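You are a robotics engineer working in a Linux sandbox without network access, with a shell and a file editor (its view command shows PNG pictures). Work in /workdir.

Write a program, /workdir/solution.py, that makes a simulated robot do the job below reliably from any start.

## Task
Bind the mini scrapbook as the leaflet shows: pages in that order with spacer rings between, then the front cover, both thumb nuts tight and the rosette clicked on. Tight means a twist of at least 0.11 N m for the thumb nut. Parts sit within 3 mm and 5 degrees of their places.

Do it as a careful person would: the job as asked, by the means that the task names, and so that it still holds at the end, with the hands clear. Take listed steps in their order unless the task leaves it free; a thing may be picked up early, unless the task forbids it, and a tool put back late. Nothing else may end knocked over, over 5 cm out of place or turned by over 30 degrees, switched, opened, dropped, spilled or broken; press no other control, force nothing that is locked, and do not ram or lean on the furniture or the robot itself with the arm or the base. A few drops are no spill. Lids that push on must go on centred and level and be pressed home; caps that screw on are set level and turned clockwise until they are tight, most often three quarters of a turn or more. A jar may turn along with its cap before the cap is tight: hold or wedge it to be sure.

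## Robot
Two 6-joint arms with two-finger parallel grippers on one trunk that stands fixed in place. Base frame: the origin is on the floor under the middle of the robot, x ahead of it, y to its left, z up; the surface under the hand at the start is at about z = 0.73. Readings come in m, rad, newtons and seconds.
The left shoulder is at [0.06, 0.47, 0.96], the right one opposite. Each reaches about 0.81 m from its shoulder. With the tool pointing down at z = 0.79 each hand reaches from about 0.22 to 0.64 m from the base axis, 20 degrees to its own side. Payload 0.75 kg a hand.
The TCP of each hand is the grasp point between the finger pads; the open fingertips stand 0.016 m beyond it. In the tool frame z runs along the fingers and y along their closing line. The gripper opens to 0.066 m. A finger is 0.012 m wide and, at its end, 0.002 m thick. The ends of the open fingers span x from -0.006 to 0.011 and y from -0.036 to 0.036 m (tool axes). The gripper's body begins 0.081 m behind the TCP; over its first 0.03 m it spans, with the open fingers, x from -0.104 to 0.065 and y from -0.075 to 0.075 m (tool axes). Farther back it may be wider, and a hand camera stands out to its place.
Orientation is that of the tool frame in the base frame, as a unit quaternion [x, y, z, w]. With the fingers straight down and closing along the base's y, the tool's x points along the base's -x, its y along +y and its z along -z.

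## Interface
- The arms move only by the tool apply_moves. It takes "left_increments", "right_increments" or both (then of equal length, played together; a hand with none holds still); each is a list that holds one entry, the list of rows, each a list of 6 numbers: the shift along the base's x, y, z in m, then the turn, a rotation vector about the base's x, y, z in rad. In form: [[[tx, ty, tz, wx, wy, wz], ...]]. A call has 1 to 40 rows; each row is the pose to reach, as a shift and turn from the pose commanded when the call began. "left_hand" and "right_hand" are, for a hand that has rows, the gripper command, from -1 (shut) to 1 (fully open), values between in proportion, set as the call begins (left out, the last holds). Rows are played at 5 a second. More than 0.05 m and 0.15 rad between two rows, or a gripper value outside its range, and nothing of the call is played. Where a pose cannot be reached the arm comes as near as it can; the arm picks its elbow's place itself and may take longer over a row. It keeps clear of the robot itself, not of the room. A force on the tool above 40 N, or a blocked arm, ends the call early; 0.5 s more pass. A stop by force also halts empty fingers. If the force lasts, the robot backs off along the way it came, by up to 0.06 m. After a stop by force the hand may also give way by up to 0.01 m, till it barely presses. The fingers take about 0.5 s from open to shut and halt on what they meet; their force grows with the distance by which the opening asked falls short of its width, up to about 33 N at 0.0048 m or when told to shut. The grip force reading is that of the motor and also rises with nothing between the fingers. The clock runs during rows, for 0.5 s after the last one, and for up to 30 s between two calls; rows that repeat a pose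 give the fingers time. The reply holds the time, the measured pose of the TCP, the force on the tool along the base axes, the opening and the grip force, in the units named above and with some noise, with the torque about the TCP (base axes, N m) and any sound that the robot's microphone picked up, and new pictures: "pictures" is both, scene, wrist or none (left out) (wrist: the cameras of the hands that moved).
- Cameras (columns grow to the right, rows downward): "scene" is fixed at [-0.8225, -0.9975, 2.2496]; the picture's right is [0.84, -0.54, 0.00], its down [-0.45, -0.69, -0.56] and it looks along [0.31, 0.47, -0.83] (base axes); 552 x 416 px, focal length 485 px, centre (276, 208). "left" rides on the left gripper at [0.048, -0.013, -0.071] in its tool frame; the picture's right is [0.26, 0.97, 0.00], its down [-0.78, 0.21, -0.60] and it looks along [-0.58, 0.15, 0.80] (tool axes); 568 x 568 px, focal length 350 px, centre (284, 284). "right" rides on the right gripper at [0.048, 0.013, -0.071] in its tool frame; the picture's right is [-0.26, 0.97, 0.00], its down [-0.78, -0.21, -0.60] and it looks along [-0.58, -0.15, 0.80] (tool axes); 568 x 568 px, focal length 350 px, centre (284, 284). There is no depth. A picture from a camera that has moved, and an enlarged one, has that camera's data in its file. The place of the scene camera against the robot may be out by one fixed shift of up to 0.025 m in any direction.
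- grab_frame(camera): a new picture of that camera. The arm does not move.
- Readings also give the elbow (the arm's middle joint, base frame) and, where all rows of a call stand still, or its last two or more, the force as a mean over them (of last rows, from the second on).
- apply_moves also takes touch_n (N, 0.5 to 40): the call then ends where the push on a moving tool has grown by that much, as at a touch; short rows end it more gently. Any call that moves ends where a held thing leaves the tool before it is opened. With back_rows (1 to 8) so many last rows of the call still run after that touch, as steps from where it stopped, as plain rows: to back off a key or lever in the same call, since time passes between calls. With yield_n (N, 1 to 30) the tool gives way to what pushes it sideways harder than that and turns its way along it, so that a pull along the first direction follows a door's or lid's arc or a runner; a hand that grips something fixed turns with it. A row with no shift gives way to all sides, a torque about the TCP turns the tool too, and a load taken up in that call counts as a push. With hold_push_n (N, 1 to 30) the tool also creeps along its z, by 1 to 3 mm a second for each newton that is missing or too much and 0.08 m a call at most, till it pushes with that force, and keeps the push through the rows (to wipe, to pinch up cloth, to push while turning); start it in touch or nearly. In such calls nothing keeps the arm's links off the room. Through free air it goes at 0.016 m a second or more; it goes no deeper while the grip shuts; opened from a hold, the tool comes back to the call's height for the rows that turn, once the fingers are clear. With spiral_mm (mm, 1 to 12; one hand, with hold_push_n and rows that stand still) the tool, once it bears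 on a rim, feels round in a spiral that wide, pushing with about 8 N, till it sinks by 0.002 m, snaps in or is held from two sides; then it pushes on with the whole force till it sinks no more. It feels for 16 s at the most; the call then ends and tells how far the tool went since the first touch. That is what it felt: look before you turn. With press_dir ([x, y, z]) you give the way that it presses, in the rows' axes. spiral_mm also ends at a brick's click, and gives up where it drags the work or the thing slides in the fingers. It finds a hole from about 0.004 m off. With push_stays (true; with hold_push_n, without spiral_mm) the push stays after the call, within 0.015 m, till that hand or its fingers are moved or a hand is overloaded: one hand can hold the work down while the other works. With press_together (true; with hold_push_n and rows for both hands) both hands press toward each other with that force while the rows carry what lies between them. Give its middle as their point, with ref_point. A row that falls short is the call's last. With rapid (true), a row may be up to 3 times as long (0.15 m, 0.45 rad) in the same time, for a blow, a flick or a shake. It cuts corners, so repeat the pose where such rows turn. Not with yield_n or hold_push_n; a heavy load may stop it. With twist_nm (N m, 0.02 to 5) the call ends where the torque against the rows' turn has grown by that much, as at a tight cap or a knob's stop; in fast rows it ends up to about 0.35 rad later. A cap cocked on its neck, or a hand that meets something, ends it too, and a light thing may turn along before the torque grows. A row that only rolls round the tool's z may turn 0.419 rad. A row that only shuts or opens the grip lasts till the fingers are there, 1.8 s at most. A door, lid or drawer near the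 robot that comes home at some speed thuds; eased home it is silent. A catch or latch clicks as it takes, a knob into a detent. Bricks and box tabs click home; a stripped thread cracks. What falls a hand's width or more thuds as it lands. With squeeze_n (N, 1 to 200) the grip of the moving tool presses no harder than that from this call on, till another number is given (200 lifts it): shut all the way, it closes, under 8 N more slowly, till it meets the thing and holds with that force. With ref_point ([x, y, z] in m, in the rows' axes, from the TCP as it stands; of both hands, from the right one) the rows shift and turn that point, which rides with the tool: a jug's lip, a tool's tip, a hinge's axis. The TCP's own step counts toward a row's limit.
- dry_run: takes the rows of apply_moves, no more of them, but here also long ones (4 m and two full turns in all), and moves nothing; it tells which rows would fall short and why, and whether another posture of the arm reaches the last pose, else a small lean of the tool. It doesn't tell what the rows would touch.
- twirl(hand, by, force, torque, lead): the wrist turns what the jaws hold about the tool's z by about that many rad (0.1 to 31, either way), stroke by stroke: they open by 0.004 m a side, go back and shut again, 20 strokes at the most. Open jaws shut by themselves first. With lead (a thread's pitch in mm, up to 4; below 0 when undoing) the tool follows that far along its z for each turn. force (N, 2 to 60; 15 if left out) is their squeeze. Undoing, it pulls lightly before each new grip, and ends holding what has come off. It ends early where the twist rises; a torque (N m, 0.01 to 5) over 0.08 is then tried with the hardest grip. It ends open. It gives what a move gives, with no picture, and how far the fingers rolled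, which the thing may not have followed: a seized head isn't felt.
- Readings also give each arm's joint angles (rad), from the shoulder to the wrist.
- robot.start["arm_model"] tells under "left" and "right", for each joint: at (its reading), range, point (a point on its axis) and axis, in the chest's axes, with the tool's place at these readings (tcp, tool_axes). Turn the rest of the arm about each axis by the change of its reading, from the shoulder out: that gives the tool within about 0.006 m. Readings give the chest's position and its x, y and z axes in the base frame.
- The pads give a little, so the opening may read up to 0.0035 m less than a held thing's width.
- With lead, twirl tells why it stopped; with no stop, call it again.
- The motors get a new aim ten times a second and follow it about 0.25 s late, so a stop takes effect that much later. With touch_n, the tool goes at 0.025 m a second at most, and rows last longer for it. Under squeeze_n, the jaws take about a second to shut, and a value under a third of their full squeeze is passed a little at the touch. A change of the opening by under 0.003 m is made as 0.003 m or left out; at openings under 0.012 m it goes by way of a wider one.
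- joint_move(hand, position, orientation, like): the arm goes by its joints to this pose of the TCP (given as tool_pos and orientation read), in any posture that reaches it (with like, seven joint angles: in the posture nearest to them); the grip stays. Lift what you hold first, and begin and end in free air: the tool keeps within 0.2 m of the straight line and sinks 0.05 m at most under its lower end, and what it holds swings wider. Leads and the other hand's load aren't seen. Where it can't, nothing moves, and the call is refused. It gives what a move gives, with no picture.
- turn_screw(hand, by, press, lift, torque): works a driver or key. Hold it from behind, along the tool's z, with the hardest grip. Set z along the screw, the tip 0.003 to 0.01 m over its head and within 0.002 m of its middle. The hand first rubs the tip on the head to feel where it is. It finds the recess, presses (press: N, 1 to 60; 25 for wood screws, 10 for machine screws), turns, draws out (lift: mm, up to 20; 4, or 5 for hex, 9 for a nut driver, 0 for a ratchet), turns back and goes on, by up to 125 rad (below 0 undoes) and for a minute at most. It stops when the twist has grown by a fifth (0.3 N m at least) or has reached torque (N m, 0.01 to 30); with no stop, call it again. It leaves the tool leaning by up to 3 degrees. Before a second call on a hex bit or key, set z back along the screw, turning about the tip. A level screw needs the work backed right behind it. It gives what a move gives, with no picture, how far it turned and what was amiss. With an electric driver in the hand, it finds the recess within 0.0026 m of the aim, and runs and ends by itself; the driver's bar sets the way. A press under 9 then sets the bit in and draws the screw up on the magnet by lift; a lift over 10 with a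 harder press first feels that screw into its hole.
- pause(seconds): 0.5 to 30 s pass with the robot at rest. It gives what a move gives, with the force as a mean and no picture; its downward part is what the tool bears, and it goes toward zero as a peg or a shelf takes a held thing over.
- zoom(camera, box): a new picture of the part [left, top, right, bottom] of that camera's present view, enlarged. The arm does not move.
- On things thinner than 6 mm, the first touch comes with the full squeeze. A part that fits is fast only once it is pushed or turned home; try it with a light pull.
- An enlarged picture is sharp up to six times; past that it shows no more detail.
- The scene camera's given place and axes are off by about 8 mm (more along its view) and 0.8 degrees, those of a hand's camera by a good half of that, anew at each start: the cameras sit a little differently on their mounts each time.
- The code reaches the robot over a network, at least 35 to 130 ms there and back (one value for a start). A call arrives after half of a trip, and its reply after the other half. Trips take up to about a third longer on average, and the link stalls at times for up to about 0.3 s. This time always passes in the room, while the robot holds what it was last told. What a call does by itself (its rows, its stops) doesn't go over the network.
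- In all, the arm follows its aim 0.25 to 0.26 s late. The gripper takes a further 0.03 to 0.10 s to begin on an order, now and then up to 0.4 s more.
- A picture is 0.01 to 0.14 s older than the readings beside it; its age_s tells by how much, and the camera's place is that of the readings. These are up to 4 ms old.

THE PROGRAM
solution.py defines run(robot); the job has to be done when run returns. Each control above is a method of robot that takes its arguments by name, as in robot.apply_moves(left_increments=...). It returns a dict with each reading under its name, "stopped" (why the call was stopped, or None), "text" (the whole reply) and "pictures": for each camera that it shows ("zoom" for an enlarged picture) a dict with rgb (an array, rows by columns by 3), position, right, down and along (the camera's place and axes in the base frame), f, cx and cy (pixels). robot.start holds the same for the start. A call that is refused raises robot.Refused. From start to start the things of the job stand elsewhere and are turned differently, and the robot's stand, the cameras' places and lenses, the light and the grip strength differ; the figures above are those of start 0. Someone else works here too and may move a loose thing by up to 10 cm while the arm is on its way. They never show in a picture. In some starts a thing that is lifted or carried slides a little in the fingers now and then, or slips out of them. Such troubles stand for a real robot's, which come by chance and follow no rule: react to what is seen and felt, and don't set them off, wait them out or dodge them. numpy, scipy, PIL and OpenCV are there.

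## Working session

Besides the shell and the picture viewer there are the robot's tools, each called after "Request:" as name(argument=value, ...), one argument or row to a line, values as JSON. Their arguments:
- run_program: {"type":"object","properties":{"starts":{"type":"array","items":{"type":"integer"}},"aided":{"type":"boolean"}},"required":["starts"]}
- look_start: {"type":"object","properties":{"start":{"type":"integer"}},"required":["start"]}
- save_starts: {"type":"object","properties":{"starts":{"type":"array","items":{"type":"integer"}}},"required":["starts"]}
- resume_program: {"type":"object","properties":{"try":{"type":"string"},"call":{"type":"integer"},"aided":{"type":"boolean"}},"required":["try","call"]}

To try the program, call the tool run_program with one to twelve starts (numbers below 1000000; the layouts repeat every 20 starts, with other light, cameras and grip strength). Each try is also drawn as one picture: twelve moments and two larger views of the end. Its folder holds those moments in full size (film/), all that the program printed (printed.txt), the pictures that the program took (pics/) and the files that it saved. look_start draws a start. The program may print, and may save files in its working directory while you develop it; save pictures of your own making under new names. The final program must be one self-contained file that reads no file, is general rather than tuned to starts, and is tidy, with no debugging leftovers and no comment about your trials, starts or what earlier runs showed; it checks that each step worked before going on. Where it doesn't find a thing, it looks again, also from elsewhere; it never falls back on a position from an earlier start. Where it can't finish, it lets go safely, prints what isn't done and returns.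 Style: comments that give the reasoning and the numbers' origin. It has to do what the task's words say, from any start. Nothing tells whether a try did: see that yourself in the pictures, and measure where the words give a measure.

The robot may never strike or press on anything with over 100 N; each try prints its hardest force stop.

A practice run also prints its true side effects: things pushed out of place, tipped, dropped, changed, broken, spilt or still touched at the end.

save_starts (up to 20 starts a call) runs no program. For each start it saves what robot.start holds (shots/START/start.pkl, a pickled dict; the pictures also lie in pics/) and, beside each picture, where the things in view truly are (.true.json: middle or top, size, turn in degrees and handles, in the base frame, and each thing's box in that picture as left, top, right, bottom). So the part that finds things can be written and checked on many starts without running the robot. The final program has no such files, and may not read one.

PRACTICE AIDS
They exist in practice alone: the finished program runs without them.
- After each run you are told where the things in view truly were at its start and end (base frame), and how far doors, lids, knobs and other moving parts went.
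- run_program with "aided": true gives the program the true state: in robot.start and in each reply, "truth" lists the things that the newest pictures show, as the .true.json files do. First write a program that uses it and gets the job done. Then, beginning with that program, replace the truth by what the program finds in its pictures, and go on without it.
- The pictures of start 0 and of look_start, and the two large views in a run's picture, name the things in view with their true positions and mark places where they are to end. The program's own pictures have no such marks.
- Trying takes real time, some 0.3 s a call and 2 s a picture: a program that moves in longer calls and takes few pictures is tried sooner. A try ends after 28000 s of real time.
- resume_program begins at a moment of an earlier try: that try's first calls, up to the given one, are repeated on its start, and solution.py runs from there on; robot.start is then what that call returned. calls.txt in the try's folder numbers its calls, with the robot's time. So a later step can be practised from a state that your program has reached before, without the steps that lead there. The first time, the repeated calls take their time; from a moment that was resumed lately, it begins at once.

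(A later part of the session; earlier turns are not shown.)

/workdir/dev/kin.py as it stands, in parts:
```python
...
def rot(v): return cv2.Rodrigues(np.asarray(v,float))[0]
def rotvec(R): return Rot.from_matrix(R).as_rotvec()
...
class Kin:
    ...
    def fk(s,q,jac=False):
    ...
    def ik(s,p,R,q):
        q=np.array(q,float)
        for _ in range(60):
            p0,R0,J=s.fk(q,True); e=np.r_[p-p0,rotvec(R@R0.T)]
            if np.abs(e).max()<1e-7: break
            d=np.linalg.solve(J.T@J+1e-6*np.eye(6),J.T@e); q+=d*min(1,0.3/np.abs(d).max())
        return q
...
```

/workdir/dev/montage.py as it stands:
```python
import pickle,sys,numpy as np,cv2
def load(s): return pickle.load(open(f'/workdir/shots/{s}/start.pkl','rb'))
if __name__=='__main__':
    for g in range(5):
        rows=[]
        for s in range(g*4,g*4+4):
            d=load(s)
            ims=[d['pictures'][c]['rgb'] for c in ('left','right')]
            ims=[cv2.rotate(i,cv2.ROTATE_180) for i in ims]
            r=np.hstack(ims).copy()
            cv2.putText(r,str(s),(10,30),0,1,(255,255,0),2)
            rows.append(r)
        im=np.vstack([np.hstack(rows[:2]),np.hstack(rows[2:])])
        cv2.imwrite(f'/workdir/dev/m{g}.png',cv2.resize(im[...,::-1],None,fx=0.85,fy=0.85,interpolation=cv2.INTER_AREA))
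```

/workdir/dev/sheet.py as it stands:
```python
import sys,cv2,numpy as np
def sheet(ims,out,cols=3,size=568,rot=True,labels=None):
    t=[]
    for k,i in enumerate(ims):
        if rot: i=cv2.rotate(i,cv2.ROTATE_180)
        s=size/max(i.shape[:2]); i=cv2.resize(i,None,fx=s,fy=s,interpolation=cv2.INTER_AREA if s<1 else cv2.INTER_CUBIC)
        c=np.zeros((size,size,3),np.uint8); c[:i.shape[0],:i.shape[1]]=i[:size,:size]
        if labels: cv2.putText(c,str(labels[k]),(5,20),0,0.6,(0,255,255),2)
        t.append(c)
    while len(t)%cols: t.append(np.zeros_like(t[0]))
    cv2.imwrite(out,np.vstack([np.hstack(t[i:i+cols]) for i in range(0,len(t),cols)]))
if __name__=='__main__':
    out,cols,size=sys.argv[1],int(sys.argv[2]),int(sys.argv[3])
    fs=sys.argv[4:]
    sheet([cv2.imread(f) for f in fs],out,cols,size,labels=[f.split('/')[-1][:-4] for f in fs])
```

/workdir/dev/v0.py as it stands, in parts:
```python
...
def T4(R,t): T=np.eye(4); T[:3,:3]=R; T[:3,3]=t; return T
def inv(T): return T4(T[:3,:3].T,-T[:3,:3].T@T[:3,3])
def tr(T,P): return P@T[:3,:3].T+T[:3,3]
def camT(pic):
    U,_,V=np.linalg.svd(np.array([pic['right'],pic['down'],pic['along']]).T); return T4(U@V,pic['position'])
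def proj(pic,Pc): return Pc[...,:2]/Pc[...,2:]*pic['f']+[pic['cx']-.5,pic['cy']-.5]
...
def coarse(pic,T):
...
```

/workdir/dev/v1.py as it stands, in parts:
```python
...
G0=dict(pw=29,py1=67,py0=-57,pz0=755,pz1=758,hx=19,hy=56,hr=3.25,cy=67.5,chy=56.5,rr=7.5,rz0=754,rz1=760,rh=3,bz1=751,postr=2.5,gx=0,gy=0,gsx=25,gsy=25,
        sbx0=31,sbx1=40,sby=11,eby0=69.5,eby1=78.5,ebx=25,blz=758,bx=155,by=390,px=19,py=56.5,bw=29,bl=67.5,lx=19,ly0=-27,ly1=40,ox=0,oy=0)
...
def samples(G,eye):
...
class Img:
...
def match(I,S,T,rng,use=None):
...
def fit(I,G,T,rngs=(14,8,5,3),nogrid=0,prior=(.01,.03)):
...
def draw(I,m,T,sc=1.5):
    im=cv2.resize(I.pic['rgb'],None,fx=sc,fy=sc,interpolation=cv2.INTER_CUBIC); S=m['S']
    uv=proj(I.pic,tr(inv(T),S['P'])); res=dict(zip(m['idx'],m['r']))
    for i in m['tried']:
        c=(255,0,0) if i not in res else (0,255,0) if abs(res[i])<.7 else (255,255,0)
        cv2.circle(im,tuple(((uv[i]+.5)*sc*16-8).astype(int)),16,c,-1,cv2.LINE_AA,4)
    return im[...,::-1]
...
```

```bash
cd /workdir; cat > dev/ba.py <<'E'
from v1 import *
import time
def poses(s):
    D=pickle.load(open(f'runs/005_start{s}/log.pkl','rb')); out=[]; corr={}
    for i,d in enumerate(D['log']):
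        T=camT(d['pic']); T[:3,3]-=D['B']; I=Img(d['pic'],corr.get('mat'+d['side'])) if 0 else Img(d['pic'])
        if d['side'] not in corr: T1=coarse(d['pic'],T); T1,m=fit(I,G0,T1,nogrid=2)
        else:
            dp,dR=corr[d['side']]; T1=T4(dR@T[:3,:3],T[:3,3]+dp); T1,m=fit(I,G0,T1,rngs=(24,18,12,8,5,3),nogrid=2)
        q=(np.abs(m['r'])<.7).sum()/len(m['tried'])
        if q<.5:
            T2=coarse(d['pic'],T); T2,m2=fit(I,G0,T2,nogrid=2); q2=(np.abs(m2['r'])<.7).sum()/len(m2['tried'])
            if q2>q: T1,m,q=T2,m2,q2
        if q>.4: corr[d['side']]=(T1[:3,3]-T[:3,3],T1[:3,:3]@T[:3,:3].T)
        out.append((T1,q))
    return D,out
if __name__=='__main__':
    for s in (0,10,6):
        D,out=poses(s); pickle.dump(out,open(f'dev/poses{s}.pkl','wb')); print(s,np.round([o[1] for o in out],2))
E
time python3 dev/ba.py
cat > dev/ba2.py <<'E'
from v1 import *
items=[]
for s in (0,10):
    D=pickle.load(open(f'runs/005_start{s}/log.pkl','rb')); out=pickle.load(open(f'dev/poses{s}.pkl','rb'))
    for i,(d,(T,q)) in enumerate(zip(D['log'],out)):
        if q>.45 and not 18<i<59:
            I=Img(d['pic']); items.append([[I]+([Img(d['zoom'],I.mat)] if 'zoom' in d else []),T])
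G=dict(G0); keys=[k for k in G if k not in('gsx','gsy','lx','ly0','ly1')]
for it in range(4):
    H=np.eye(len(keys))/1.**2; b=np.zeros(len(keys)); rs=[]
    for item in items:
        Is,T=item; S=samples(G,T[:3,3]); dP=np.stack([samples({**G,k:G[k]+.1},T[:3,3])['P']-S['P'] for k in keys],-1)*10
        Js=[];Ks=[];R=[];Ws=[]
        for I in Is:
            m=match(I,S,T,(4 if it<2 else 3)*(1 if I is Is[0] else 2)); Pc=tr(inv(T),S['P'][m['idx']]); r=((proj(I.pic,Pc)-m['uv'])*m['n']).sum(1)
            g=np.c_[m['n'],-(m['n']*Pc[:,:2]).sum(1)/Pc[:,2]]*(I.pic['f']/Pc[:,2:]); Js.append(np.c_[-g,np.cross(g,Pc)]); Ks.append(np.einsum('ni,nik->nk',g@T[:3,:3].T,dP[m['idx']]))
            R.append(r); Ws.append(np.minimum(m['e'],.6)/.6/(1+(r/(1.5 if it<2 else .6))**2))
        J,K,r,w=np.vstack(Js),np.vstack(Ks),np.concatenate(R),np.concatenate(Ws); rs.append(np.median(np.abs(r)))
        A=np.linalg.inv(J.T@(J*w[:,None])+1e-3*np.eye(6)); C=J.T@(K*w[:,None]); a=J.T@(w*r)
        H+=K.T@(K*w[:,None])-C.T@A@C; b+=K.T@(w*r)-C.T@A@a; item.append((A,C,a))
    x=-np.linalg.solve(H,b)
    for k,v in zip(keys,x): G[k]+=v
    for item in items:
        A,C,a=item.pop(); y=-A@(a+C@x); item[1]=item[1]@T4(rot(y[3:]),y[:3])
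    print(np.median(rs),{k:round(float(G[k]),2) for k in keys})
pickle.dump(G,open('dev/G.pkl','wb'))
from sheet import sheet
ims=[]
for k in (3,7,14,16):
    Is,T=items[k]
    for I in Is:
        S=samples(G,T[:3,3]); m=match(I,S,T,3); m['S']=S; m['r']=((proj(I.pic,tr(inv(T),S['P'][m['idx']]))-m['uv'])*m['n']).sum(1); ims.append(draw(I,m,T,1))
sheet(ims[:8],'dev/a.png',4,500)
E
time python3 dev/ba2.py
```

```text
0 [0.76 0.78 0.72 0.73 0.75 0.7  0.67 0.69 0.67 0.64 0.74 0.67 0.66 0.71 0.62 0.7  0.54 0.6  0.63 0.65 0.63 0.64 0.64 0.63 0.62 0.64 0.64 0.65 0.64 0.64 0.65 0.64 0.64 0.66 0.65 0.62 0.64 0.65 0.63
 0.63 0.62 0.63 0.64 0.63 0.64 0.62 0.62 0.62 0.62 0.62 0.63 0.62 0.63 0.62 0.63 0.63 0.64 0.63 0.63 0.75 0.67 0.68 0.64 0.73 0.65 0.49 0.66 0.62 0.59 0.62 0.67 0.62 0.66 0.6  0.54 0.67 0.59]
10 [0.72 0.76 0.72 0.74 0.74 0.66 0.58 0.68 0.63 0.69 0.67 0.61 0.59 0.7  0.6  0.65 0.52 0.5  0.59 0.58 0.6  0.6  0.6  0.61 0.6  0.61 0.61 0.59 0.61 0.61 0.6  0.6  0.6  0.58 0.6  0.59 0.61 0.59 0.6
 0.58 0.6  0.59 0.59 0.6  0.59 0.59 0.61 0.61 0.61 0.62 0.61 0.61 0.61 0.61 0.6  0.6  0.59 0.6  0.6  0.74 0.66 0.67 0.63 0.73 0.65 0.55 0.64 0.66 0.59 0.65 0.61 0.62 0.63 0.63 0.59 0.66 0.58]
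6 [0.76 0.76 0.67 0.74 0.71 0.65 0.63 0.72 0.6  0.44 0.72 0.59 0.59 0.68 0.58 0.62 0.56 0.54 0.57 0.66 0.59 0.56 0.58 0.58 0.56 0.56 0.55 0.6  0.53 0.59 0.55 0.56 0.55 0.57 0.55 0.53 0.52 0.55 0.56
 0.57 0.57 0.53 0.56 0.54 0.56 0.56 0.56 0.55 0.53 0.53 0.54 0.58 0.54 0.54 0.56 0.55 0.56 0.56 0.55 0.7  0.63 0.58 0.55 0.64 0.56 0.68 0.61 0.6  0.57 0.63 0.49 0.51 0.54 0.5  0.52 0.52 0.51]
0.3430443307332171 {'pw': 28.85, 'py1': 67.34, 'py0': -57.34, 'pz0': 755.57, 'pz1': 757.83, 'hx': 18.99, 'hy': 56.01, 'hr': 3.22, 'cy': 67.19, 'chy': 55.99, 'rr': 7.45, 'rz0': 753.96, 'rz1': 760.04, 'rh': 2.98, 'bz1': 750.9, 'postr': 2.34, 'gx': -0.05, 'gy': -0.06, 'sbx0': 30.38, 'sbx1': 38.82, 'sby': 10.64, 'eby0': 69.02, 'eby1': 77.53, 'ebx': 23.38, 'blz': 757.25, 'bx': 153.94, 'by': 389.32, 'px': 19.03, 'py': 56.11, 'bw': 28.55, 'bl': 67.28, 'ox': 0.07, 'oy': 0.04}
0.20706291010172337 {'pw': 28.83, 'py1': 67.33, 'py0': -57.41, 'pz0': 755.86, 'pz1': 757.8, 'hx': 18.99, 'hy': 55.99, 'hr': 3.23, 'cy': 67.17, 'chy': 55.96, 'rr': 7.44, 'rz0': 753.95, 'rz1': 760.03, 'rh': 2.98, 'bz1': 750.94, 'postr': 2.32, 'gx': -0.07, 'gy': -0.08, 'sbx0': 30.15, 'sbx1': 38.8, 'sby': 10.6, 'eby0': 68.8, 'eby1': 77.44, 'ebx': 23.37, 'blz': 757.08, 'bx': 153.88, 'by': 389.31, 'px': 19.03, 'py': 56.05, 'bw': 28.47, 'bl': 67.24, 'ox': 0.09, 'oy': 0.05}
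0.2019496184740348 {'pw': 28.86, 'py1': 67.33, 'py0': -57.44, 'pz0': 756.04, 'pz1': 757.8, 'hx': 18.99, 'hy': 55.99, 'hr': 3.22, 'cy': 67.21, 'chy': 55.96, 'rr': 7.46, 'rz0': 753.96, 'rz1': 760.03, 'rh': 2.98, 'bz1': 750.95, 'postr': 2.32, 'gx': -0.05, 'gy': -0.08, 'sbx0': 30.03, 'sbx1': 38.85, 'sby': 10.62, 'eby0': 68.69, 'eby1': 77.45, 'ebx': 23.41, 'blz': 757.02, 'bx': 153.89, 'by': 389.29, 'px': 19.04, 'py': 56.03, 'bw': 28.48, 'bl': 67.22, 'ox': 0.09, 'oy': 0.05}
0.1880332837324916 {'pw': 28.88, 'py1': 67.32, 'py0': -57.45, 'pz0': 756.21, 'pz1': 757.8, 'hx': 18.99, 'hy': 55.99, 'hr': 3.22, 'cy': 67.23, 'chy': 55.96, 'rr': 7.46, 'rz0': 753.97, 'rz1': 760.04, 'rh': 2.98, 'bz1': 750.96, 'postr': 2.32, 'gx': -0.04, 'gy': -0.08, 'sbx0': 29.95, 'sbx1': 38.89, 'sby': 10.64, 'eby0': 68.61, 'eby1': 77.47, 'ebx': 23.44, 'blz': 756.98, 'bx': 153.91, 'by': 389.29, 'px': 19.04, 'py': 56.02, 'bw': 28.49, 'bl': 67.22, 'ox': 0.09, 'oy': 0.05}
real	0m43.905s
user	0m44.819s
sys	0m0.812s

real	1m30.291s
user	1m32.892s
sys	0m0.740s
```

View /workdir/dev/a.png

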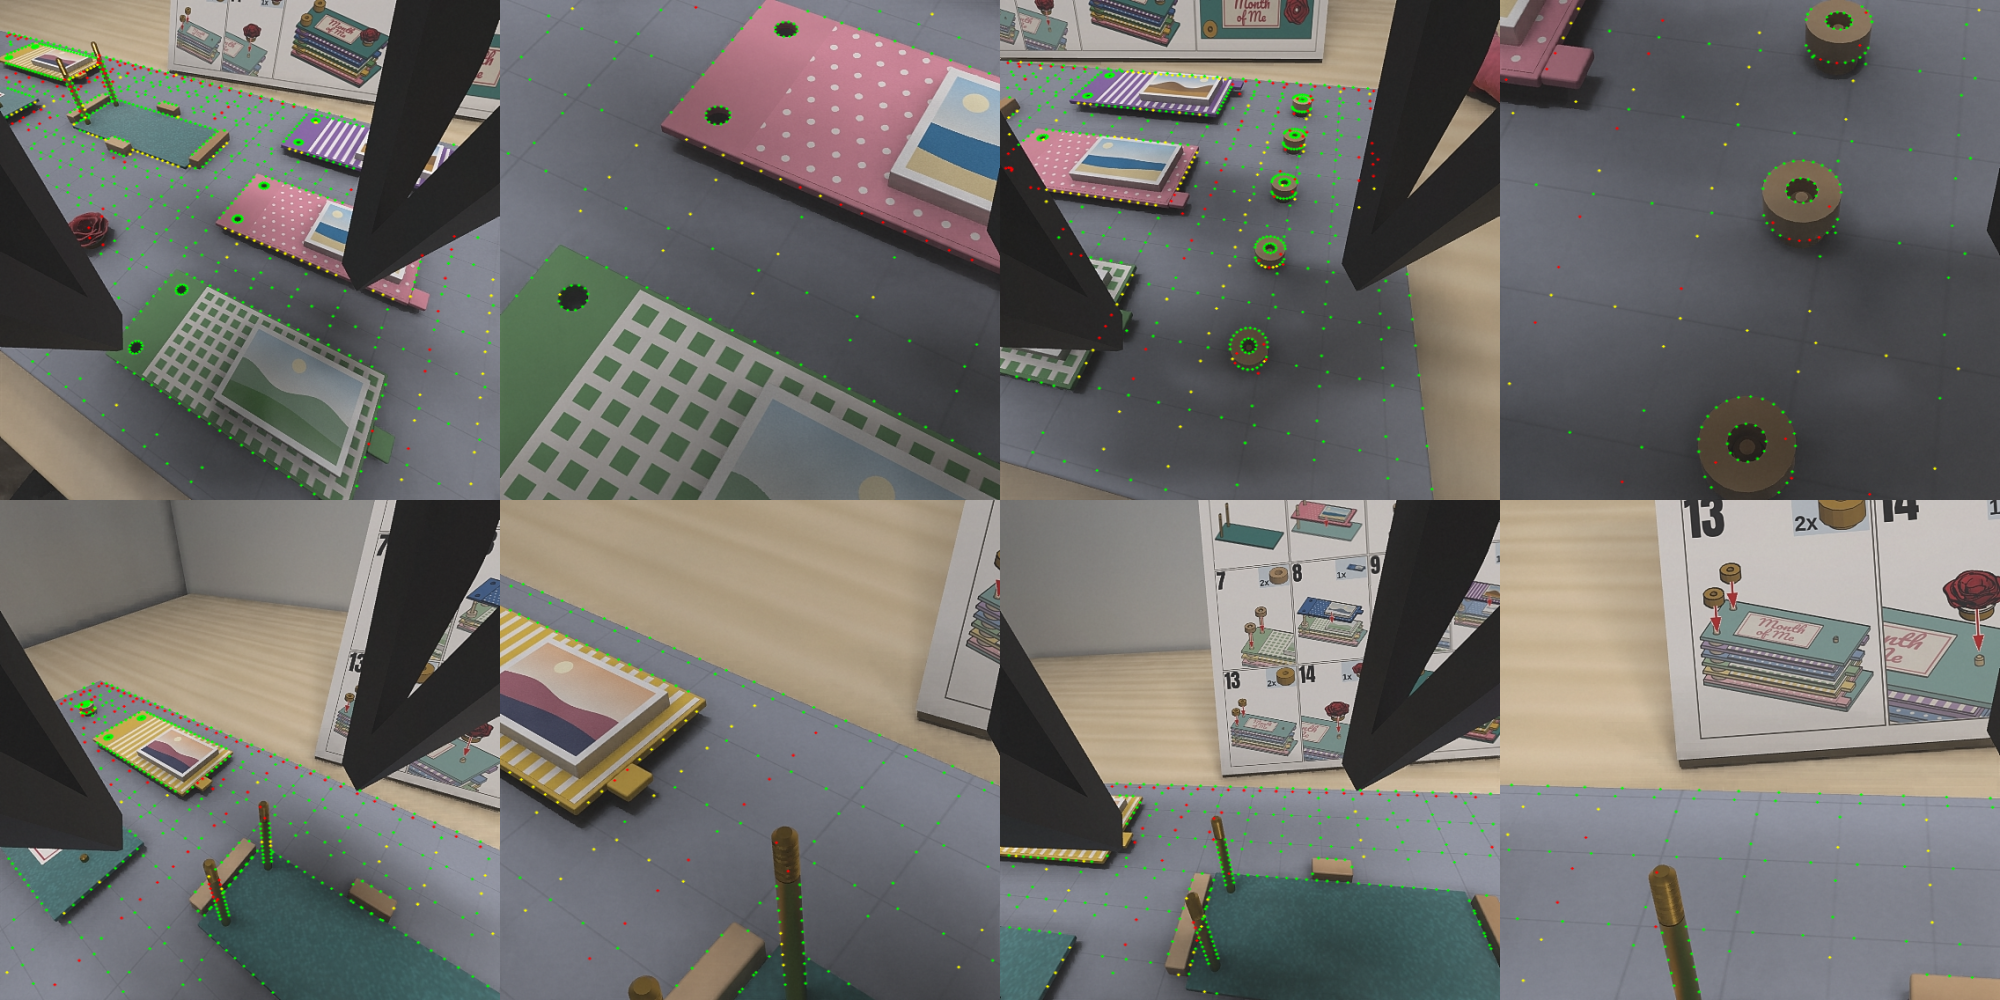

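```bash
cd /workdir; cat > dev/ba3.py <<'E'
from v1 import *
G=pickle.load(open('dev/G.pkl','rb'))
for s in (0,10,6):
    D=pickle.load(open(f'runs/005_start{s}/log.pkl','rb')); out=pickle.load(open(f'dev/poses{s}.pkl','rb')); new=[]
    for d,(T,q) in zip(D['log'],out):
        T,m=fit(Img(d['pic']),G,T,rngs=(3,3)); T[:3,3]+=D['B']; e={k:v for k,v in d.items() if k not in('pic','zoom')}
        e.update(T=T,Tr=camT(d['pic']),H=m['H']); new.append(e)
    pickle.dump(dict(log=new,start={k:v for k,v in D['start'].items() if k!='pictures'}),open(f'dev/true{s}.pkl','wb'))
E
python3 dev/ba3.py; cat > dev/t2.py <<'E'
from v0 import *
np.set_printoptions(precision=1)
D=pickle.load(open('dev/true0.pkl','rb')); k=Kin(D['start'],'right'); L=D['log'][18:59]
d=L[0]; p,R=k.fk(d['q']); X=inv(T4(R,p))@d['Tr']; Y=inv(d['T'])@d['Tr']
def q_of(Tc): T=Tc@inv(X); return k.ik(T[:3,3],T[:3,:3],d['q'])
q0=q_of(d['Tr']); qt0=q_of(d['T']); tip=inv(X)[:3,3]
for e in L:
    qr=q_of(e['Tr']); qt=q_of(e['T'])
    print('%5.0f'%((e['qc']-d['qc'])[0]*1000),'read',(qr-q0)*1000,'true-read',(qt-qt0-qr+q0)*1000,'tip',(tr(e['T'],tip)-tr(e['Tr'],tip))*1000, (tr(e['Tr'],tip)-e['p'])*1000)
E
python3 dev/t2.py
```

```text
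    0 read [0. 0. 0. 0. 0. 0.] true-read [0. 0. 0. 0. 0. 0.] tip [ 7.9  3.7 -5.6] [0.1 0.2 0.7]
    0 read [-0.3  0.3 -0.9  0.   0.3 -0.1] true-read [ 0.2 -0.1  0.1 -0.1 -0.1  0.2] tip [ 7.8  3.7 -5.6] [0.3 0.2 0.8]
    2 read [-0.4  0.2 -1.1 -0.8  0.3  1.9] true-read [ 0.2 -0.1  0.3 -0.2 -0.5  0.1] tip [ 7.9  3.7 -5.7] [0.2 0.1 0.8]
    4 read [-0.5  1.5 -5.  -1.6  3.9 11.5] true-read [ 0.2 -0.2  0.5 -0.2 -0.1  0.5] tip [ 7.8  3.6 -5.7] [0.2 0.  0.8]
    6 read [ 1.4  1.9 -5.4 -2.5  3.8 13.9] true-read [ 0.  -0.1  0.3 -0.1  0.1  0.3] tip [ 7.8  3.6 -5.7] [0.2 0.  0.8]
    8 read [ 4.8  4.6 -8.  -3.   4.7 17.5] true-read [-0.3 -1.   1.   0.1  0.8 -0.4] tip [ 7.8  3.3 -5.5] [0.2 0.4 0.6]
   10 read [  4.8   6.8 -10.6   5.6   7.5  17.2] true-read [ 0.2 -1.2  1.9 -0.7 -0.9  0.5] tip [ 7.7  3.5 -5.5] [0.1 0.3 0.6]
   12 read [  6.8   6.7 -10.5   5.8   7.4  17.2] true-read [ 0.2  0.3 -0.7 -0.2  1.2  0.3] tip [ 7.7  3.7 -5.7] [0.4 0.4 0.9]
   14 read [  9.8   9.8 -16.7   5.7  14.2  20.1] true-read [ 0.4 -1.2  3.1 -0.6 -3.8  0.6] tip [ 7.7  3.8 -5.8] [-0.1 -0.2  0.9]
   16 read [ 13.2  15.2 -27.1   5.6  24.6  22.7] true-read [ 0.3 -0.3  1.1 -0.2 -0.7  0.5] tip [ 7.6  3.7 -5.9] [0.2 0.1 0.9]
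   18 read [ 13.9  15.3 -26.4  14.1  23.7  23.5] true-read [-0.2 -0.3  0.8 -0.3 -0.5 -0.1] tip [ 7.9  3.5 -5.8] [-0.1  0.3  0.7]
   20 read [ 15.6  15.7 -26.8  14.   23.7  23.4] true-read [ 0.  -0.5  1.6 -0.4 -1.   0.2] tip [ 7.7  3.6 -5.9] [ 0.2 -0.   0.8]
   18 read [ 16.1  16.2 -26.9  14.1  23.7  23.6] true-read [ 0.2 -0.7  1.7 -0.2 -0.8 -0.2] tip [ 7.6  3.6 -5.8] [ 0.2 -0.   0.8]
   16 read [ 13.5  15.8 -26.2  15.6  23.2  20.5] true-read [ 0.5  0.1  0.4 -0.5 -0.3  0.4] tip [ 7.6  3.8 -5.9] [0.4 0.  0.8]
   14 read [ 13.3  16.6 -27.2  11.6  23.4  20. ] true-read [ 0.5 -0.4  0.5 -0.8  0.2  0.9] tip [ 7.6  3.7 -5.7] [0.3 0.  0.4]
   12 read [ 11.3  16.5 -27.   11.   23.6  19.4] true-read [ 0.3 -0.  -0.2 -0.1  0.5  0.2] tip [ 7.6  3.8 -5.6] [0.2 0.  0.4]
   10 read [ 11.   16.7 -23.    8.8  16.4  19. ] true-read [ 0.1 -0.2 -0.1 -0.5 -0.   0.5] tip [ 7.8  3.7 -5.6] [0.2 0.3 0.8]
    8 read [  9.7  16.9 -22.2   8.8  15.8  18.3] true-read [ 0.3 -0.3  0.7 -0.7 -0.3  0.7] tip [ 7.7  3.6 -5.7] [0.2 0.1 0.7]
    6 read [  5.6  16.1 -21.    7.6  15.   15. ] true-read [ 0.1  0.6 -0.8 -0.7  0.7  0.6] tip [ 7.9  3.6 -5.8] [-0.   0.1  0.8]
    4 read [  2.   16.9 -21.9   7.6  15.6  11.1] true-read [ 0.3  0.1 -0.4 -0.7  0.5  0.9] tip [ 7.8  3.6 -5.7] [ 0.3 -0.1  1. ]
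    2 read [  0.7  16.5 -20.5   4.8  14.6  11.1] true-read [ 0.4  0.5 -1.4 -0.6  1.4  0.9] tip [ 7.8  3.7 -5.6] [-0.1  0.2  0.8]
    0 read [ -0.1  16.8 -10.4  -6.7   2.   10.2] true-read [ 0.6 -0.3 -0.3 -0.9  0.5  0.8] tip [ 7.7  3.7 -5.5] [0.3 0.1 0.6]
   -2 read [-1.4 16.6 -9.7 -7.   1.5 10.2] true-read [ 0.4 -0.1 -0.8 -0.5  1.   0.5] tip [ 7.7  3.7 -5.5] [0.1 0.  0.5]
   -4 read [ -4.4  16.8 -11.1  -6.8   2.8   9. ] true-read [ 0.5 -0.6  1.2 -1.4 -1.   1.1] tip [ 7.7  3.5 -5.8] [0.1 0.2 0.7]
   -6 read [ -6.2  16.9 -11.6  -7.2   3.2  -1.2] true-read [ 0.6 -0.5  0.9 -0.8 -0.8  0.9] tip [ 7.6  3.7 -5.7] [0.3 0.1 1. ]
   -8 read [ -6.8  16.2 -10.3  -9.2   2.2  -1.3] true-read [ 0.1  0.1 -0.3 -0.5  0.1  0.4] tip [ 7.9  3.6 -5.7] [-0.1  0.2  0.8]
  -10 read [-9.8 15.6 -9.5 -9.7  2.4 -2.5] true-read [ 0.   0.5 -0.7 -0.5 -0.5 -0.1] tip [ 8.1  3.6 -5.8] [-0.   0.2  0.9]
  -12 read [-12.3  16.6  -5.4  -9.8  -5.8  -5.2] true-read [ 0.2 -0.9  1.3 -0.3 -1.  -0.1] tip [ 7.8  3.5 -5.6] [0.2 0.4 0.6]
  -14 read [-15.6  16.4  -5.1  -9.8  -5.6  -9.7] true-read [ 0.4 -1.   1.5 -0.3 -1.4  0.5] tip [ 7.7  3.5 -5.6] [0.  0.3 0.7]
  -16 read [-16.4  15.7  -0.7 -18.2  -8.9 -10.3] true-read [ 0.8 -0.4  0.3 -0.9 -0.8  0.9] tip [ 7.7  3.8 -5.6] [0.3 0.1 0.9]
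  -18 read [-18.3  15.1   2.5 -17.9  -9.9 -10.3] true-read [ 0.7 -0.5  0.5 -1.5 -0.7  0.7] tip [ 7.8  3.6 -5.6] [0.2 0.2 0.6]
  -20 read [-21.9  14.1   3.9 -18.9 -10.6 -14.1] true-read [ 0.6  0.5 -1.  -0.6 -0.1  0.6] tip [ 7.9  3.8 -5.7] [-0.   0.3  0.7]
  -18 read [-22.1  13.7   4.  -18.9 -10.6 -14.3] true-read [ 0.3  0.7 -1.6 -0.5  0.6  0.5] tip [ 8.   3.7 -5.6] [-0.   0.3  0.7]
  -16 read [-21.5  13.4   4.5 -18.9 -11.  -13.9] true-read [ 0.4  0.5 -1.  -0.6 -0.1  0.5] tip [ 8.   3.7 -5.7] [-0.   0.3  0.6]
  -14 read [-18.8  14.2   4.  -15.7 -10.8 -11.1] true-read [ 0.4 -0.7  1.7 -1.4 -2.   0.5] tip [ 7.9  3.4 -5.8] [0.1 0.2 0.8]
  -12 read [-17.4  13.5   4.9 -15.  -11.6 -11. ] true-read [ 0.5 -0.4  1.1 -1.2 -1.4  0.6] tip [ 7.8  3.6 -5.8] [-0.   0.2  0.9]
  -10 read [-13.5  13.5   4.7 -15.  -11.4  -7.1] true-read [ 0.1 -0.7  1.5 -1.1 -1.3  0.6] tip [ 7.9  3.4 -5.7] [0.1 0.4 1. ]
   -8 read [-12.9  14.3   1.8 -14.1  -4.4  -6.8] true-read [ 0.4 -1.7  3.1 -0.9 -1.5  0.6] tip [ 7.6  3.3 -5.7] [0.1 0.5 0.8]
   -6 read [-10.   12.6   3.5 -13.7  -4.4  -5. ] true-read [ 0.3 -0.2  0.8 -1.  -0.9  0.6] tip [ 7.8  3.6 -5.9] [0.1 0.2 1.1]
   -4 read [ -8.4  12.4   3.4 -13.4  -4.8  -3.1] true-read [ 0.3 -0.2  0.5 -1.2 -0.5  0.9] tip [ 7.9  3.5 -5.8] [-0.2  0.1  0.7]
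   -2 read [ -5.3  12.8  -2.1 -14.    0.7  -0.1] true-read [ 0.1 -0.5  0.9 -0.2 -0.6 -0. ] tip [ 7.8  3.5 -5.7] [0.2 0.3 0.6]
```

```bash
cd /workdir; cat > dev/t2.py <<'E'
from v0 import *
np.set_printoptions(precision=2)
def chain(k,q):
    R,t=np.eye(3),np.zeros(3); A=[];P=[]
    for i in range(6):
        A.append(R@k.ax[i]); P.append(R@k.pt[i]+t); Ri=rot(k.ax[i]*(q[i]-k.at[i])); t=t+R@(k.pt[i]-Ri@k.pt[i]); R=R@Ri
    return np.array(A),np.array(P),R@k.tcp+t,R@k.R
def basis(k,q,Tr,mode):
    A,P,p,R=chain(k,q); c=Tr[:3,3]; tw=lambda a,o:np.r_[np.cross(a,p-o),a]
    B=[tw(A[i],P[i]) for i in range(6)]; sg=[.03]*6
    B+=[np.r_[R[:,i],0,0,0] for i in range(3)]+[tw(R[:,i],c) for i in range(3)]; sg+=[.005]*3+[.008]*3
    if 'g' in mode:
        ms=[(1,(P[1]+P[2])/2,.8),(2,(P[2]+P[4])/2,.9),(4,(P[4]*2+p)/3,1.)]
        for j in (1,2,3,4):
            tau=sum(m*np.cross(x-P[j],[0,0,-9.81])@A[j] for i,x,m in ms if i>=j); B.append(B[j]*tau); sg.append(.01)
    if 'b' in mode:
        B+=[np.r_[e,0,0,0] for e in np.eye(3)]+[tw(e,P[0]) for e in np.eye(3)[:2]]; sg+=[.003]*3+[.01]*2
    if 's' in mode:
        for j in range(6): B+=[B[j]*np.sin(q[j]),B[j]*np.cos(q[j])]; sg+=[.01]*2
    if 'l' in mode:
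        for a,b in((1,2),(2,4)): d=P[b]-P[a]; B.append(np.r_[d,0,0,0]); sg.append(.005)
    return np.array(B).T,np.array(sg),p
if __name__=='__main__':
  for s in (0,10,6):
    D=pickle.load(open(f'dev/true{s}.pkl','rb'))
    for side,L in (('right',D['log'][:19]),('left',D['log'][59:])):
        k=Kin(D['start'],side)
        for mode in ('','g','b','gb','gbs'):
            Bs=[];ys=[]
            for e in L:
                B,sg,p=basis(k,e['q'],e['Tr'],mode); E=e['T']@inv(e['Tr']); w=np.array([1,1,1,.15,.15,.15])/.0003
                Bs.append(B*w[:,None]); ys.append(np.r_[tr(E,p)-p,rotvec(E[:3,:3])]*w)
            B=np.vstack(Bs);y=np.concatenate(ys); x=np.linalg.solve(B.T@B+np.diag(sg**-2.),B.T@y); r=(y-B@x).reshape(-1,6)/w
            print(s,side,mode,'rms mm',r[:,:3].std(0)*1000,'deg',np.degrees(r[:,3:].std(0)),x*1000 if mode in('gb',) else '')
        y=y.reshape(-1,6)/w; print('   raw mean',y.mean(0)[:3]*1000,np.degrees(y.mean(0)[3:]),'sd',y.std(0)[:3]*1000,np.degrees(y.std(0)[3:]))
E
python3 dev/t2.py
```

```text
0 right  rms mm [0.43 0.33 0.32] deg [0.09 0.06 0.03] 
0 right g rms mm [0.39 0.35 0.31] deg [0.07 0.06 0.03] 
0 right b rms mm [0.14 0.08 0.14] deg [0.04 0.05 0.02] 
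0 right gb rms mm [0.13 0.09 0.14] deg [0.04 0.05 0.02] [ -4.3    2.82   0.05  14.71 -11.53 -41.05  -5.39  -3.89   7.63   5.05   1.37  -2.7    0.11  -0.32  -2.13  -2.46  -1.88  -1.27  -0.61   0.37  -3.45]
0 right gbs rms mm [0.13 0.08 0.12] deg [0.04 0.05 0.02] 
   raw mean [ 6.58  1.36 -7.18] [ 0.44 -0.5   1.8 ] sd [1.44 3.12 1.4 ] [0.32 0.35 0.22]
0 left  rms mm [0.38 0.53 0.57] deg [0.09 0.07 0.07] 
0 left g rms mm [0.31 0.54 0.45] deg [0.07 0.07 0.07] 
0 left b rms mm [0.13 0.13 0.14] deg [0.03 0.06 0.02] 
0 left gb rms mm [0.13 0.13 0.13] deg [0.03 0.06 0.02] [  4.58  -4.72  -8.29 -13.29   2.52   0.61   1.43   1.99  -1.26   8.04   0.71  -0.11   0.01  -0.01  -0.36  -2.1   -2.73  -1.66  -1.99   0.02   8.92]
0 left gbs rms mm [0.12 0.12 0.14] deg [0.03 0.05 0.02] 
   raw mean [-1.64 -1.4   0.4 ] [-0.21 -0.09 -0.57] sd [0.85 0.61 0.69] [0.2  0.15 0.18]
10 right  rms mm [1.   1.49 0.66] deg [0.14 0.11 0.05] 
10 right g rms mm [0.88 1.5  0.65] deg [0.1  0.11 0.05] 
10 right b rms mm [0.14 0.15 0.18] deg [0.04 0.05 0.04] 
10 right gb rms mm [0.12 0.15 0.18] deg [0.04 0.04 0.04] [ -4.93   2.36  -0.66  21.25 -36.27  97.06  -3.34  -1.     1.54   3.56  -0.75   7.13  -0.04  -0.08  -0.26  -4.52  -7.96  -2.41  -1.1    0.49  -1.86]
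10 right gbs rms mm [0.1  0.14 0.15] deg [0.04 0.04 0.04] 
   raw mean [ 0.83  2.96 -1.1 ] [ 2.29 -0.75 -6.79] sd [1.36 2.63 1.71] [0.83 0.85 0.36]
10 left  rms mm [0.19 0.18 0.29] deg [0.05 0.06 0.04] 
10 left g rms mm [0.16 0.17 0.23] deg [0.03 0.06 0.04] 
10 left b rms mm [0.11 0.15 0.18] deg [0.03 0.06 0.02] 
10 left gb rms mm [0.11 0.15 0.18] deg [0.03 0.05 0.02] [  8.92  -4.33   5.73 -25.89  -0.44   0.07   3.13  -3.28  -6.56   0.54  -9.25   0.35  -0.04  -0.32  -1.    -1.11   0.48  -0.63  -1.19   0.93   3.04]
10 left gbs rms mm [0.11 0.14 0.18] deg [0.03 0.05 0.02] 
   raw mean [-4.98 -0.07  4.91] [ 0.57 -1.18 -0.97] sd [1.36 1.84 0.73] [0.2  0.26 0.35]
6 right  rms mm [0.34 0.18 0.15] deg [0.04 0.07 0.02] 
6 right g rms mm [0.3  0.19 0.18] deg [0.03 0.06 0.02] 
6 right b rms mm [0.11 0.11 0.12] deg [0.03 0.05 0.03] 
6 right gb rms mm [0.11 0.11 0.12] deg [0.03 0.05 0.03] [-3.05 -1.27  1.98 11.18 -8.72 91.31  8.24  3.1  -7.44 -7.67  0.76  6.48  0.03 -0.08  0.67 -0.57 -0.58 -1.05 -0.42  0.82 -0.09]
6 right gbs rms mm [0.1  0.11 0.11] deg [0.02 0.04 0.03] 
   raw mean [-8.24 -2.09  6.08] [ 1.59  0.64 -5.86] sd [1.49 4.04 1.27] [0.72 0.75 0.31]
6 left  rms mm [0.36 0.68 0.43] deg [0.12 0.07 0.04] 
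6 left g rms mm [0.34 0.68 0.38] deg [0.1  0.08 0.04] 
6 left b rms mm [0.17 0.13 0.17] deg [0.04 0.05 0.04] 
6 left gb rms mm [0.17 0.13 0.17] deg [0.04 0.04 0.04] [ -8.65   1.65  -3.32  30.26  32.26 -30.76   2.79   0.92  -1.72   1.55   6.74   2.15  -0.01   0.52   0.53  -0.5    5.86   0.66  -1.39  -2.98  -0.03]
6 left gbs rms mm [0.16 0.13 0.15] deg [0.04 0.04 0.03] 
   raw mean [-0.37  6.92 -1.49] [ 0.35  2.43 -0.85] sd [1.76 1.57 2.1 ] [0.6  0.36 0.48]
```

```bash
cd /workdir
cat > dev/t3.py <<'E'
from v0 import *
np.set_printoptions(precision=2)
for s in (0,10,6):
    D=pickle.load(open(f'dev/true{s}.pkl','rb'))
    for side,L in (('right',D['log'][:19]),('left',D['log'][59:])):
        A=np.vstack([np.c_[e['r'],np.eye(3)] for e in L]); y=np.concatenate([e['Tr'][:3,3]-e['p'] for e in L]); x=np.linalg.lstsq(A,y,rcond=None)[0]
        x0=np.linalg.lstsq(A[:,:3],y,rcond=None)[0]
        rv=np.array([np.degrees(rotvec(e['r'].T@e['Tr'][:3,:3])) for e in L]); k=Kin(D['start'],side)
        dp=np.array([k.fk(e['q'])[0]-e['p'] for e in L])
        print(s,side,x*1000,(y-A@x).std()*1000,(y-A[:,:3]@x0).std()*1000,rv.mean(0),rv.std(0),dp.mean(0)*1000,dp.std(0)*1000)
from montage import load
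from sheet import sheet
ims=[]
for s,c in ((0,'left'),(0,'right'),(10,'left')):
    im=(255*(load(s)['pictures'][c]['rgb']/255.)**.5).astype(np.uint8)[...,::-1]; ims.append(im)
sheet(ims,'dev/a.png',3,640,rot=False)
E
python3 dev/t3.py
```

```text
0 right [ 47.91  12.68 -71.    -0.39   0.61  -0.09] 0.15145219012929584 0.22987861239945664 [-25.65 -33.4  100.9 ] [0.05 0.05 0.05] [-0.   -0.   -0.04] [0.25 0.32 0.36]
0 left [ 48.07 -12.67 -71.26   0.81   0.93   0.61] 0.16371904613128976 0.30929343920857666 [-31.12 -23.99  72.54] [0.05 0.05 0.04] [-0.08 -0.    0.01] [0.22 0.29 0.34]
10 right [ 48.    12.67 -70.84   0.56   0.43   0.06] 0.1610233580046656 0.234991076664157 [-25.68 -33.33 100.86] [0.07 0.04 0.06] [ 0.09 -0.03 -0.  ] [0.29 0.25 0.29]
10 left [ 48.17 -12.87 -70.98   1.32  -0.66   0.84] 0.14701313681242525 0.37974704745440874 [-31.11 -23.94  72.47] [0.05 0.06 0.04] [-0.09 -0.08 -0.07] [0.38 0.25 0.42]
6 right [ 48.08  12.83 -70.78  -0.54   0.27   0.14] 0.14727095573628154 0.21199410005202807 [-25.69 -33.28 100.81] [0.05 0.05 0.07] [ 0.01 -0.03  0.17] [0.26 0.34 0.24]
6 left [ 48.02 -12.76 -70.86   0.16   1.16   0.9 ] 0.15591945589460682 0.31165471090504887 [-31.1  -23.93  72.42] [0.05 0.04 0.05] [-0.05  0.04  0.11] [0.32 0.28 0.52]
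```

View /workdir/dev/a.png

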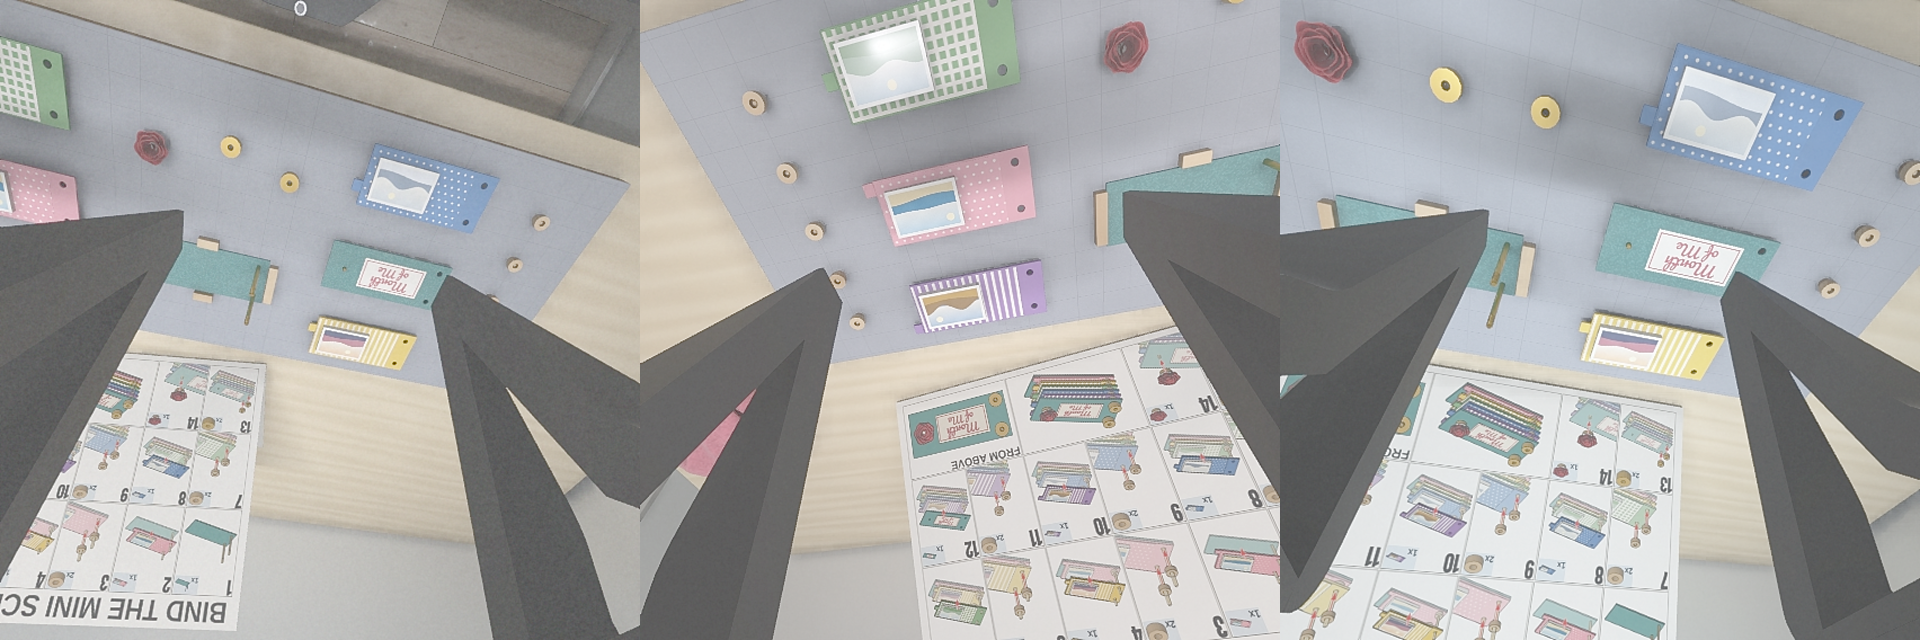

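```bash
cd /workdir; cat > dev/t3.py <<'E'
from t2 import *
from montage import load
from sheet import sheet
NOM={'left':T4(rot(np.radians([-31.11,-23.95,72.48])),[.04803,-.01275,-.07095]),'right':T4(rot(np.radians([-25.67,-33.34,100.86])),[.04803,.01275,-.07095])}
def mount(s,side):
    D=pickle.load(open(f'dev/true{s}.pkl','rb')); L=D['log'][:19] if side=='right' else D['log'][59:]; k=Kin(D['start'],side); Bs=[];ys=[]
    for e in L:
        B,sg,p=basis(k,e['q'],e['Tr'],'b'); E=e['T']@inv(e['Tr']); w=np.array([1,1,1,.15,.15,.15])/.00015
        Bs.append(B*w[:,None]); ys.append(np.r_[tr(E,p)-p,rotvec(E[:3,:3])]*w)
    B=np.vstack(Bs);y=np.concatenate(ys); C=np.linalg.inv(B.T@B+np.diag(sg**-2.)); x=C@B.T@y
    N=NOM[side]; return T4(rot(x[9:12])@N[:3,:3],N[:3,3]+x[6:9]),x[6:12],np.sqrt(np.diag(C))[6:12]
if __name__=='__main__':
  ims=[]
  for s in (0,10,6):
    for side in('left','right'):
        T,x,sd=mount(s,side); print(s,side,x*1000,sd*1000); pic=load(s)['pictures'][side]; g=(255*(pic['rgb']/255.)**.5).astype(np.uint8)
        for sy in(-1,1):
            X,Z=np.meshgrid(np.arange(-.02,.03,.0001),np.arange(-.025,.025,.0001)); uv=proj(pic,tr(inv(T),np.stack([X,0*X+sy*.033,Z],-1)))
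            o=cv2.remap(g,uv.astype(np.float32),None,cv2.INTER_CUBIC)[...,::-1].copy()
            for v in range(0,500,50): o[v,::4]=o[::4,v]=(0,255,255)
            o[250,:]=o[:,200]=(0,0,255); ims.append(o)
  sheet(ims[:8],'dev/a.png',4,500,rot=False)
E
python3 dev/t3.py
```

```text
0 left [ 1.45  2.04 -1.09  8.21  0.69  0.6 ] [0.14 0.38 0.24 0.47 0.52 7.68]
0 right [-5.37 -3.91  8.04  5.07  1.24 -3.01] [0.13 0.38 0.23 0.45 0.48 7.68]
10 left [ 3.13 -3.29 -6.49  0.4  -9.37  0.49] [0.14 0.39 0.22 0.48 0.52 7.68]
10 right [-3.33 -0.98  2.01  3.66 -0.51  7.46] [0.13 0.38 0.23 0.44 0.47 7.69]
6 left [ 2.84  0.93 -1.76  1.64  6.77  2.75] [0.14 0.39 0.18 0.46 0.5  7.67]
6 right [ 8.25  3.1  -7.42 -7.79  0.8   6.72] [0.14 0.38 0.23 0.45 0.48 7.69]
```

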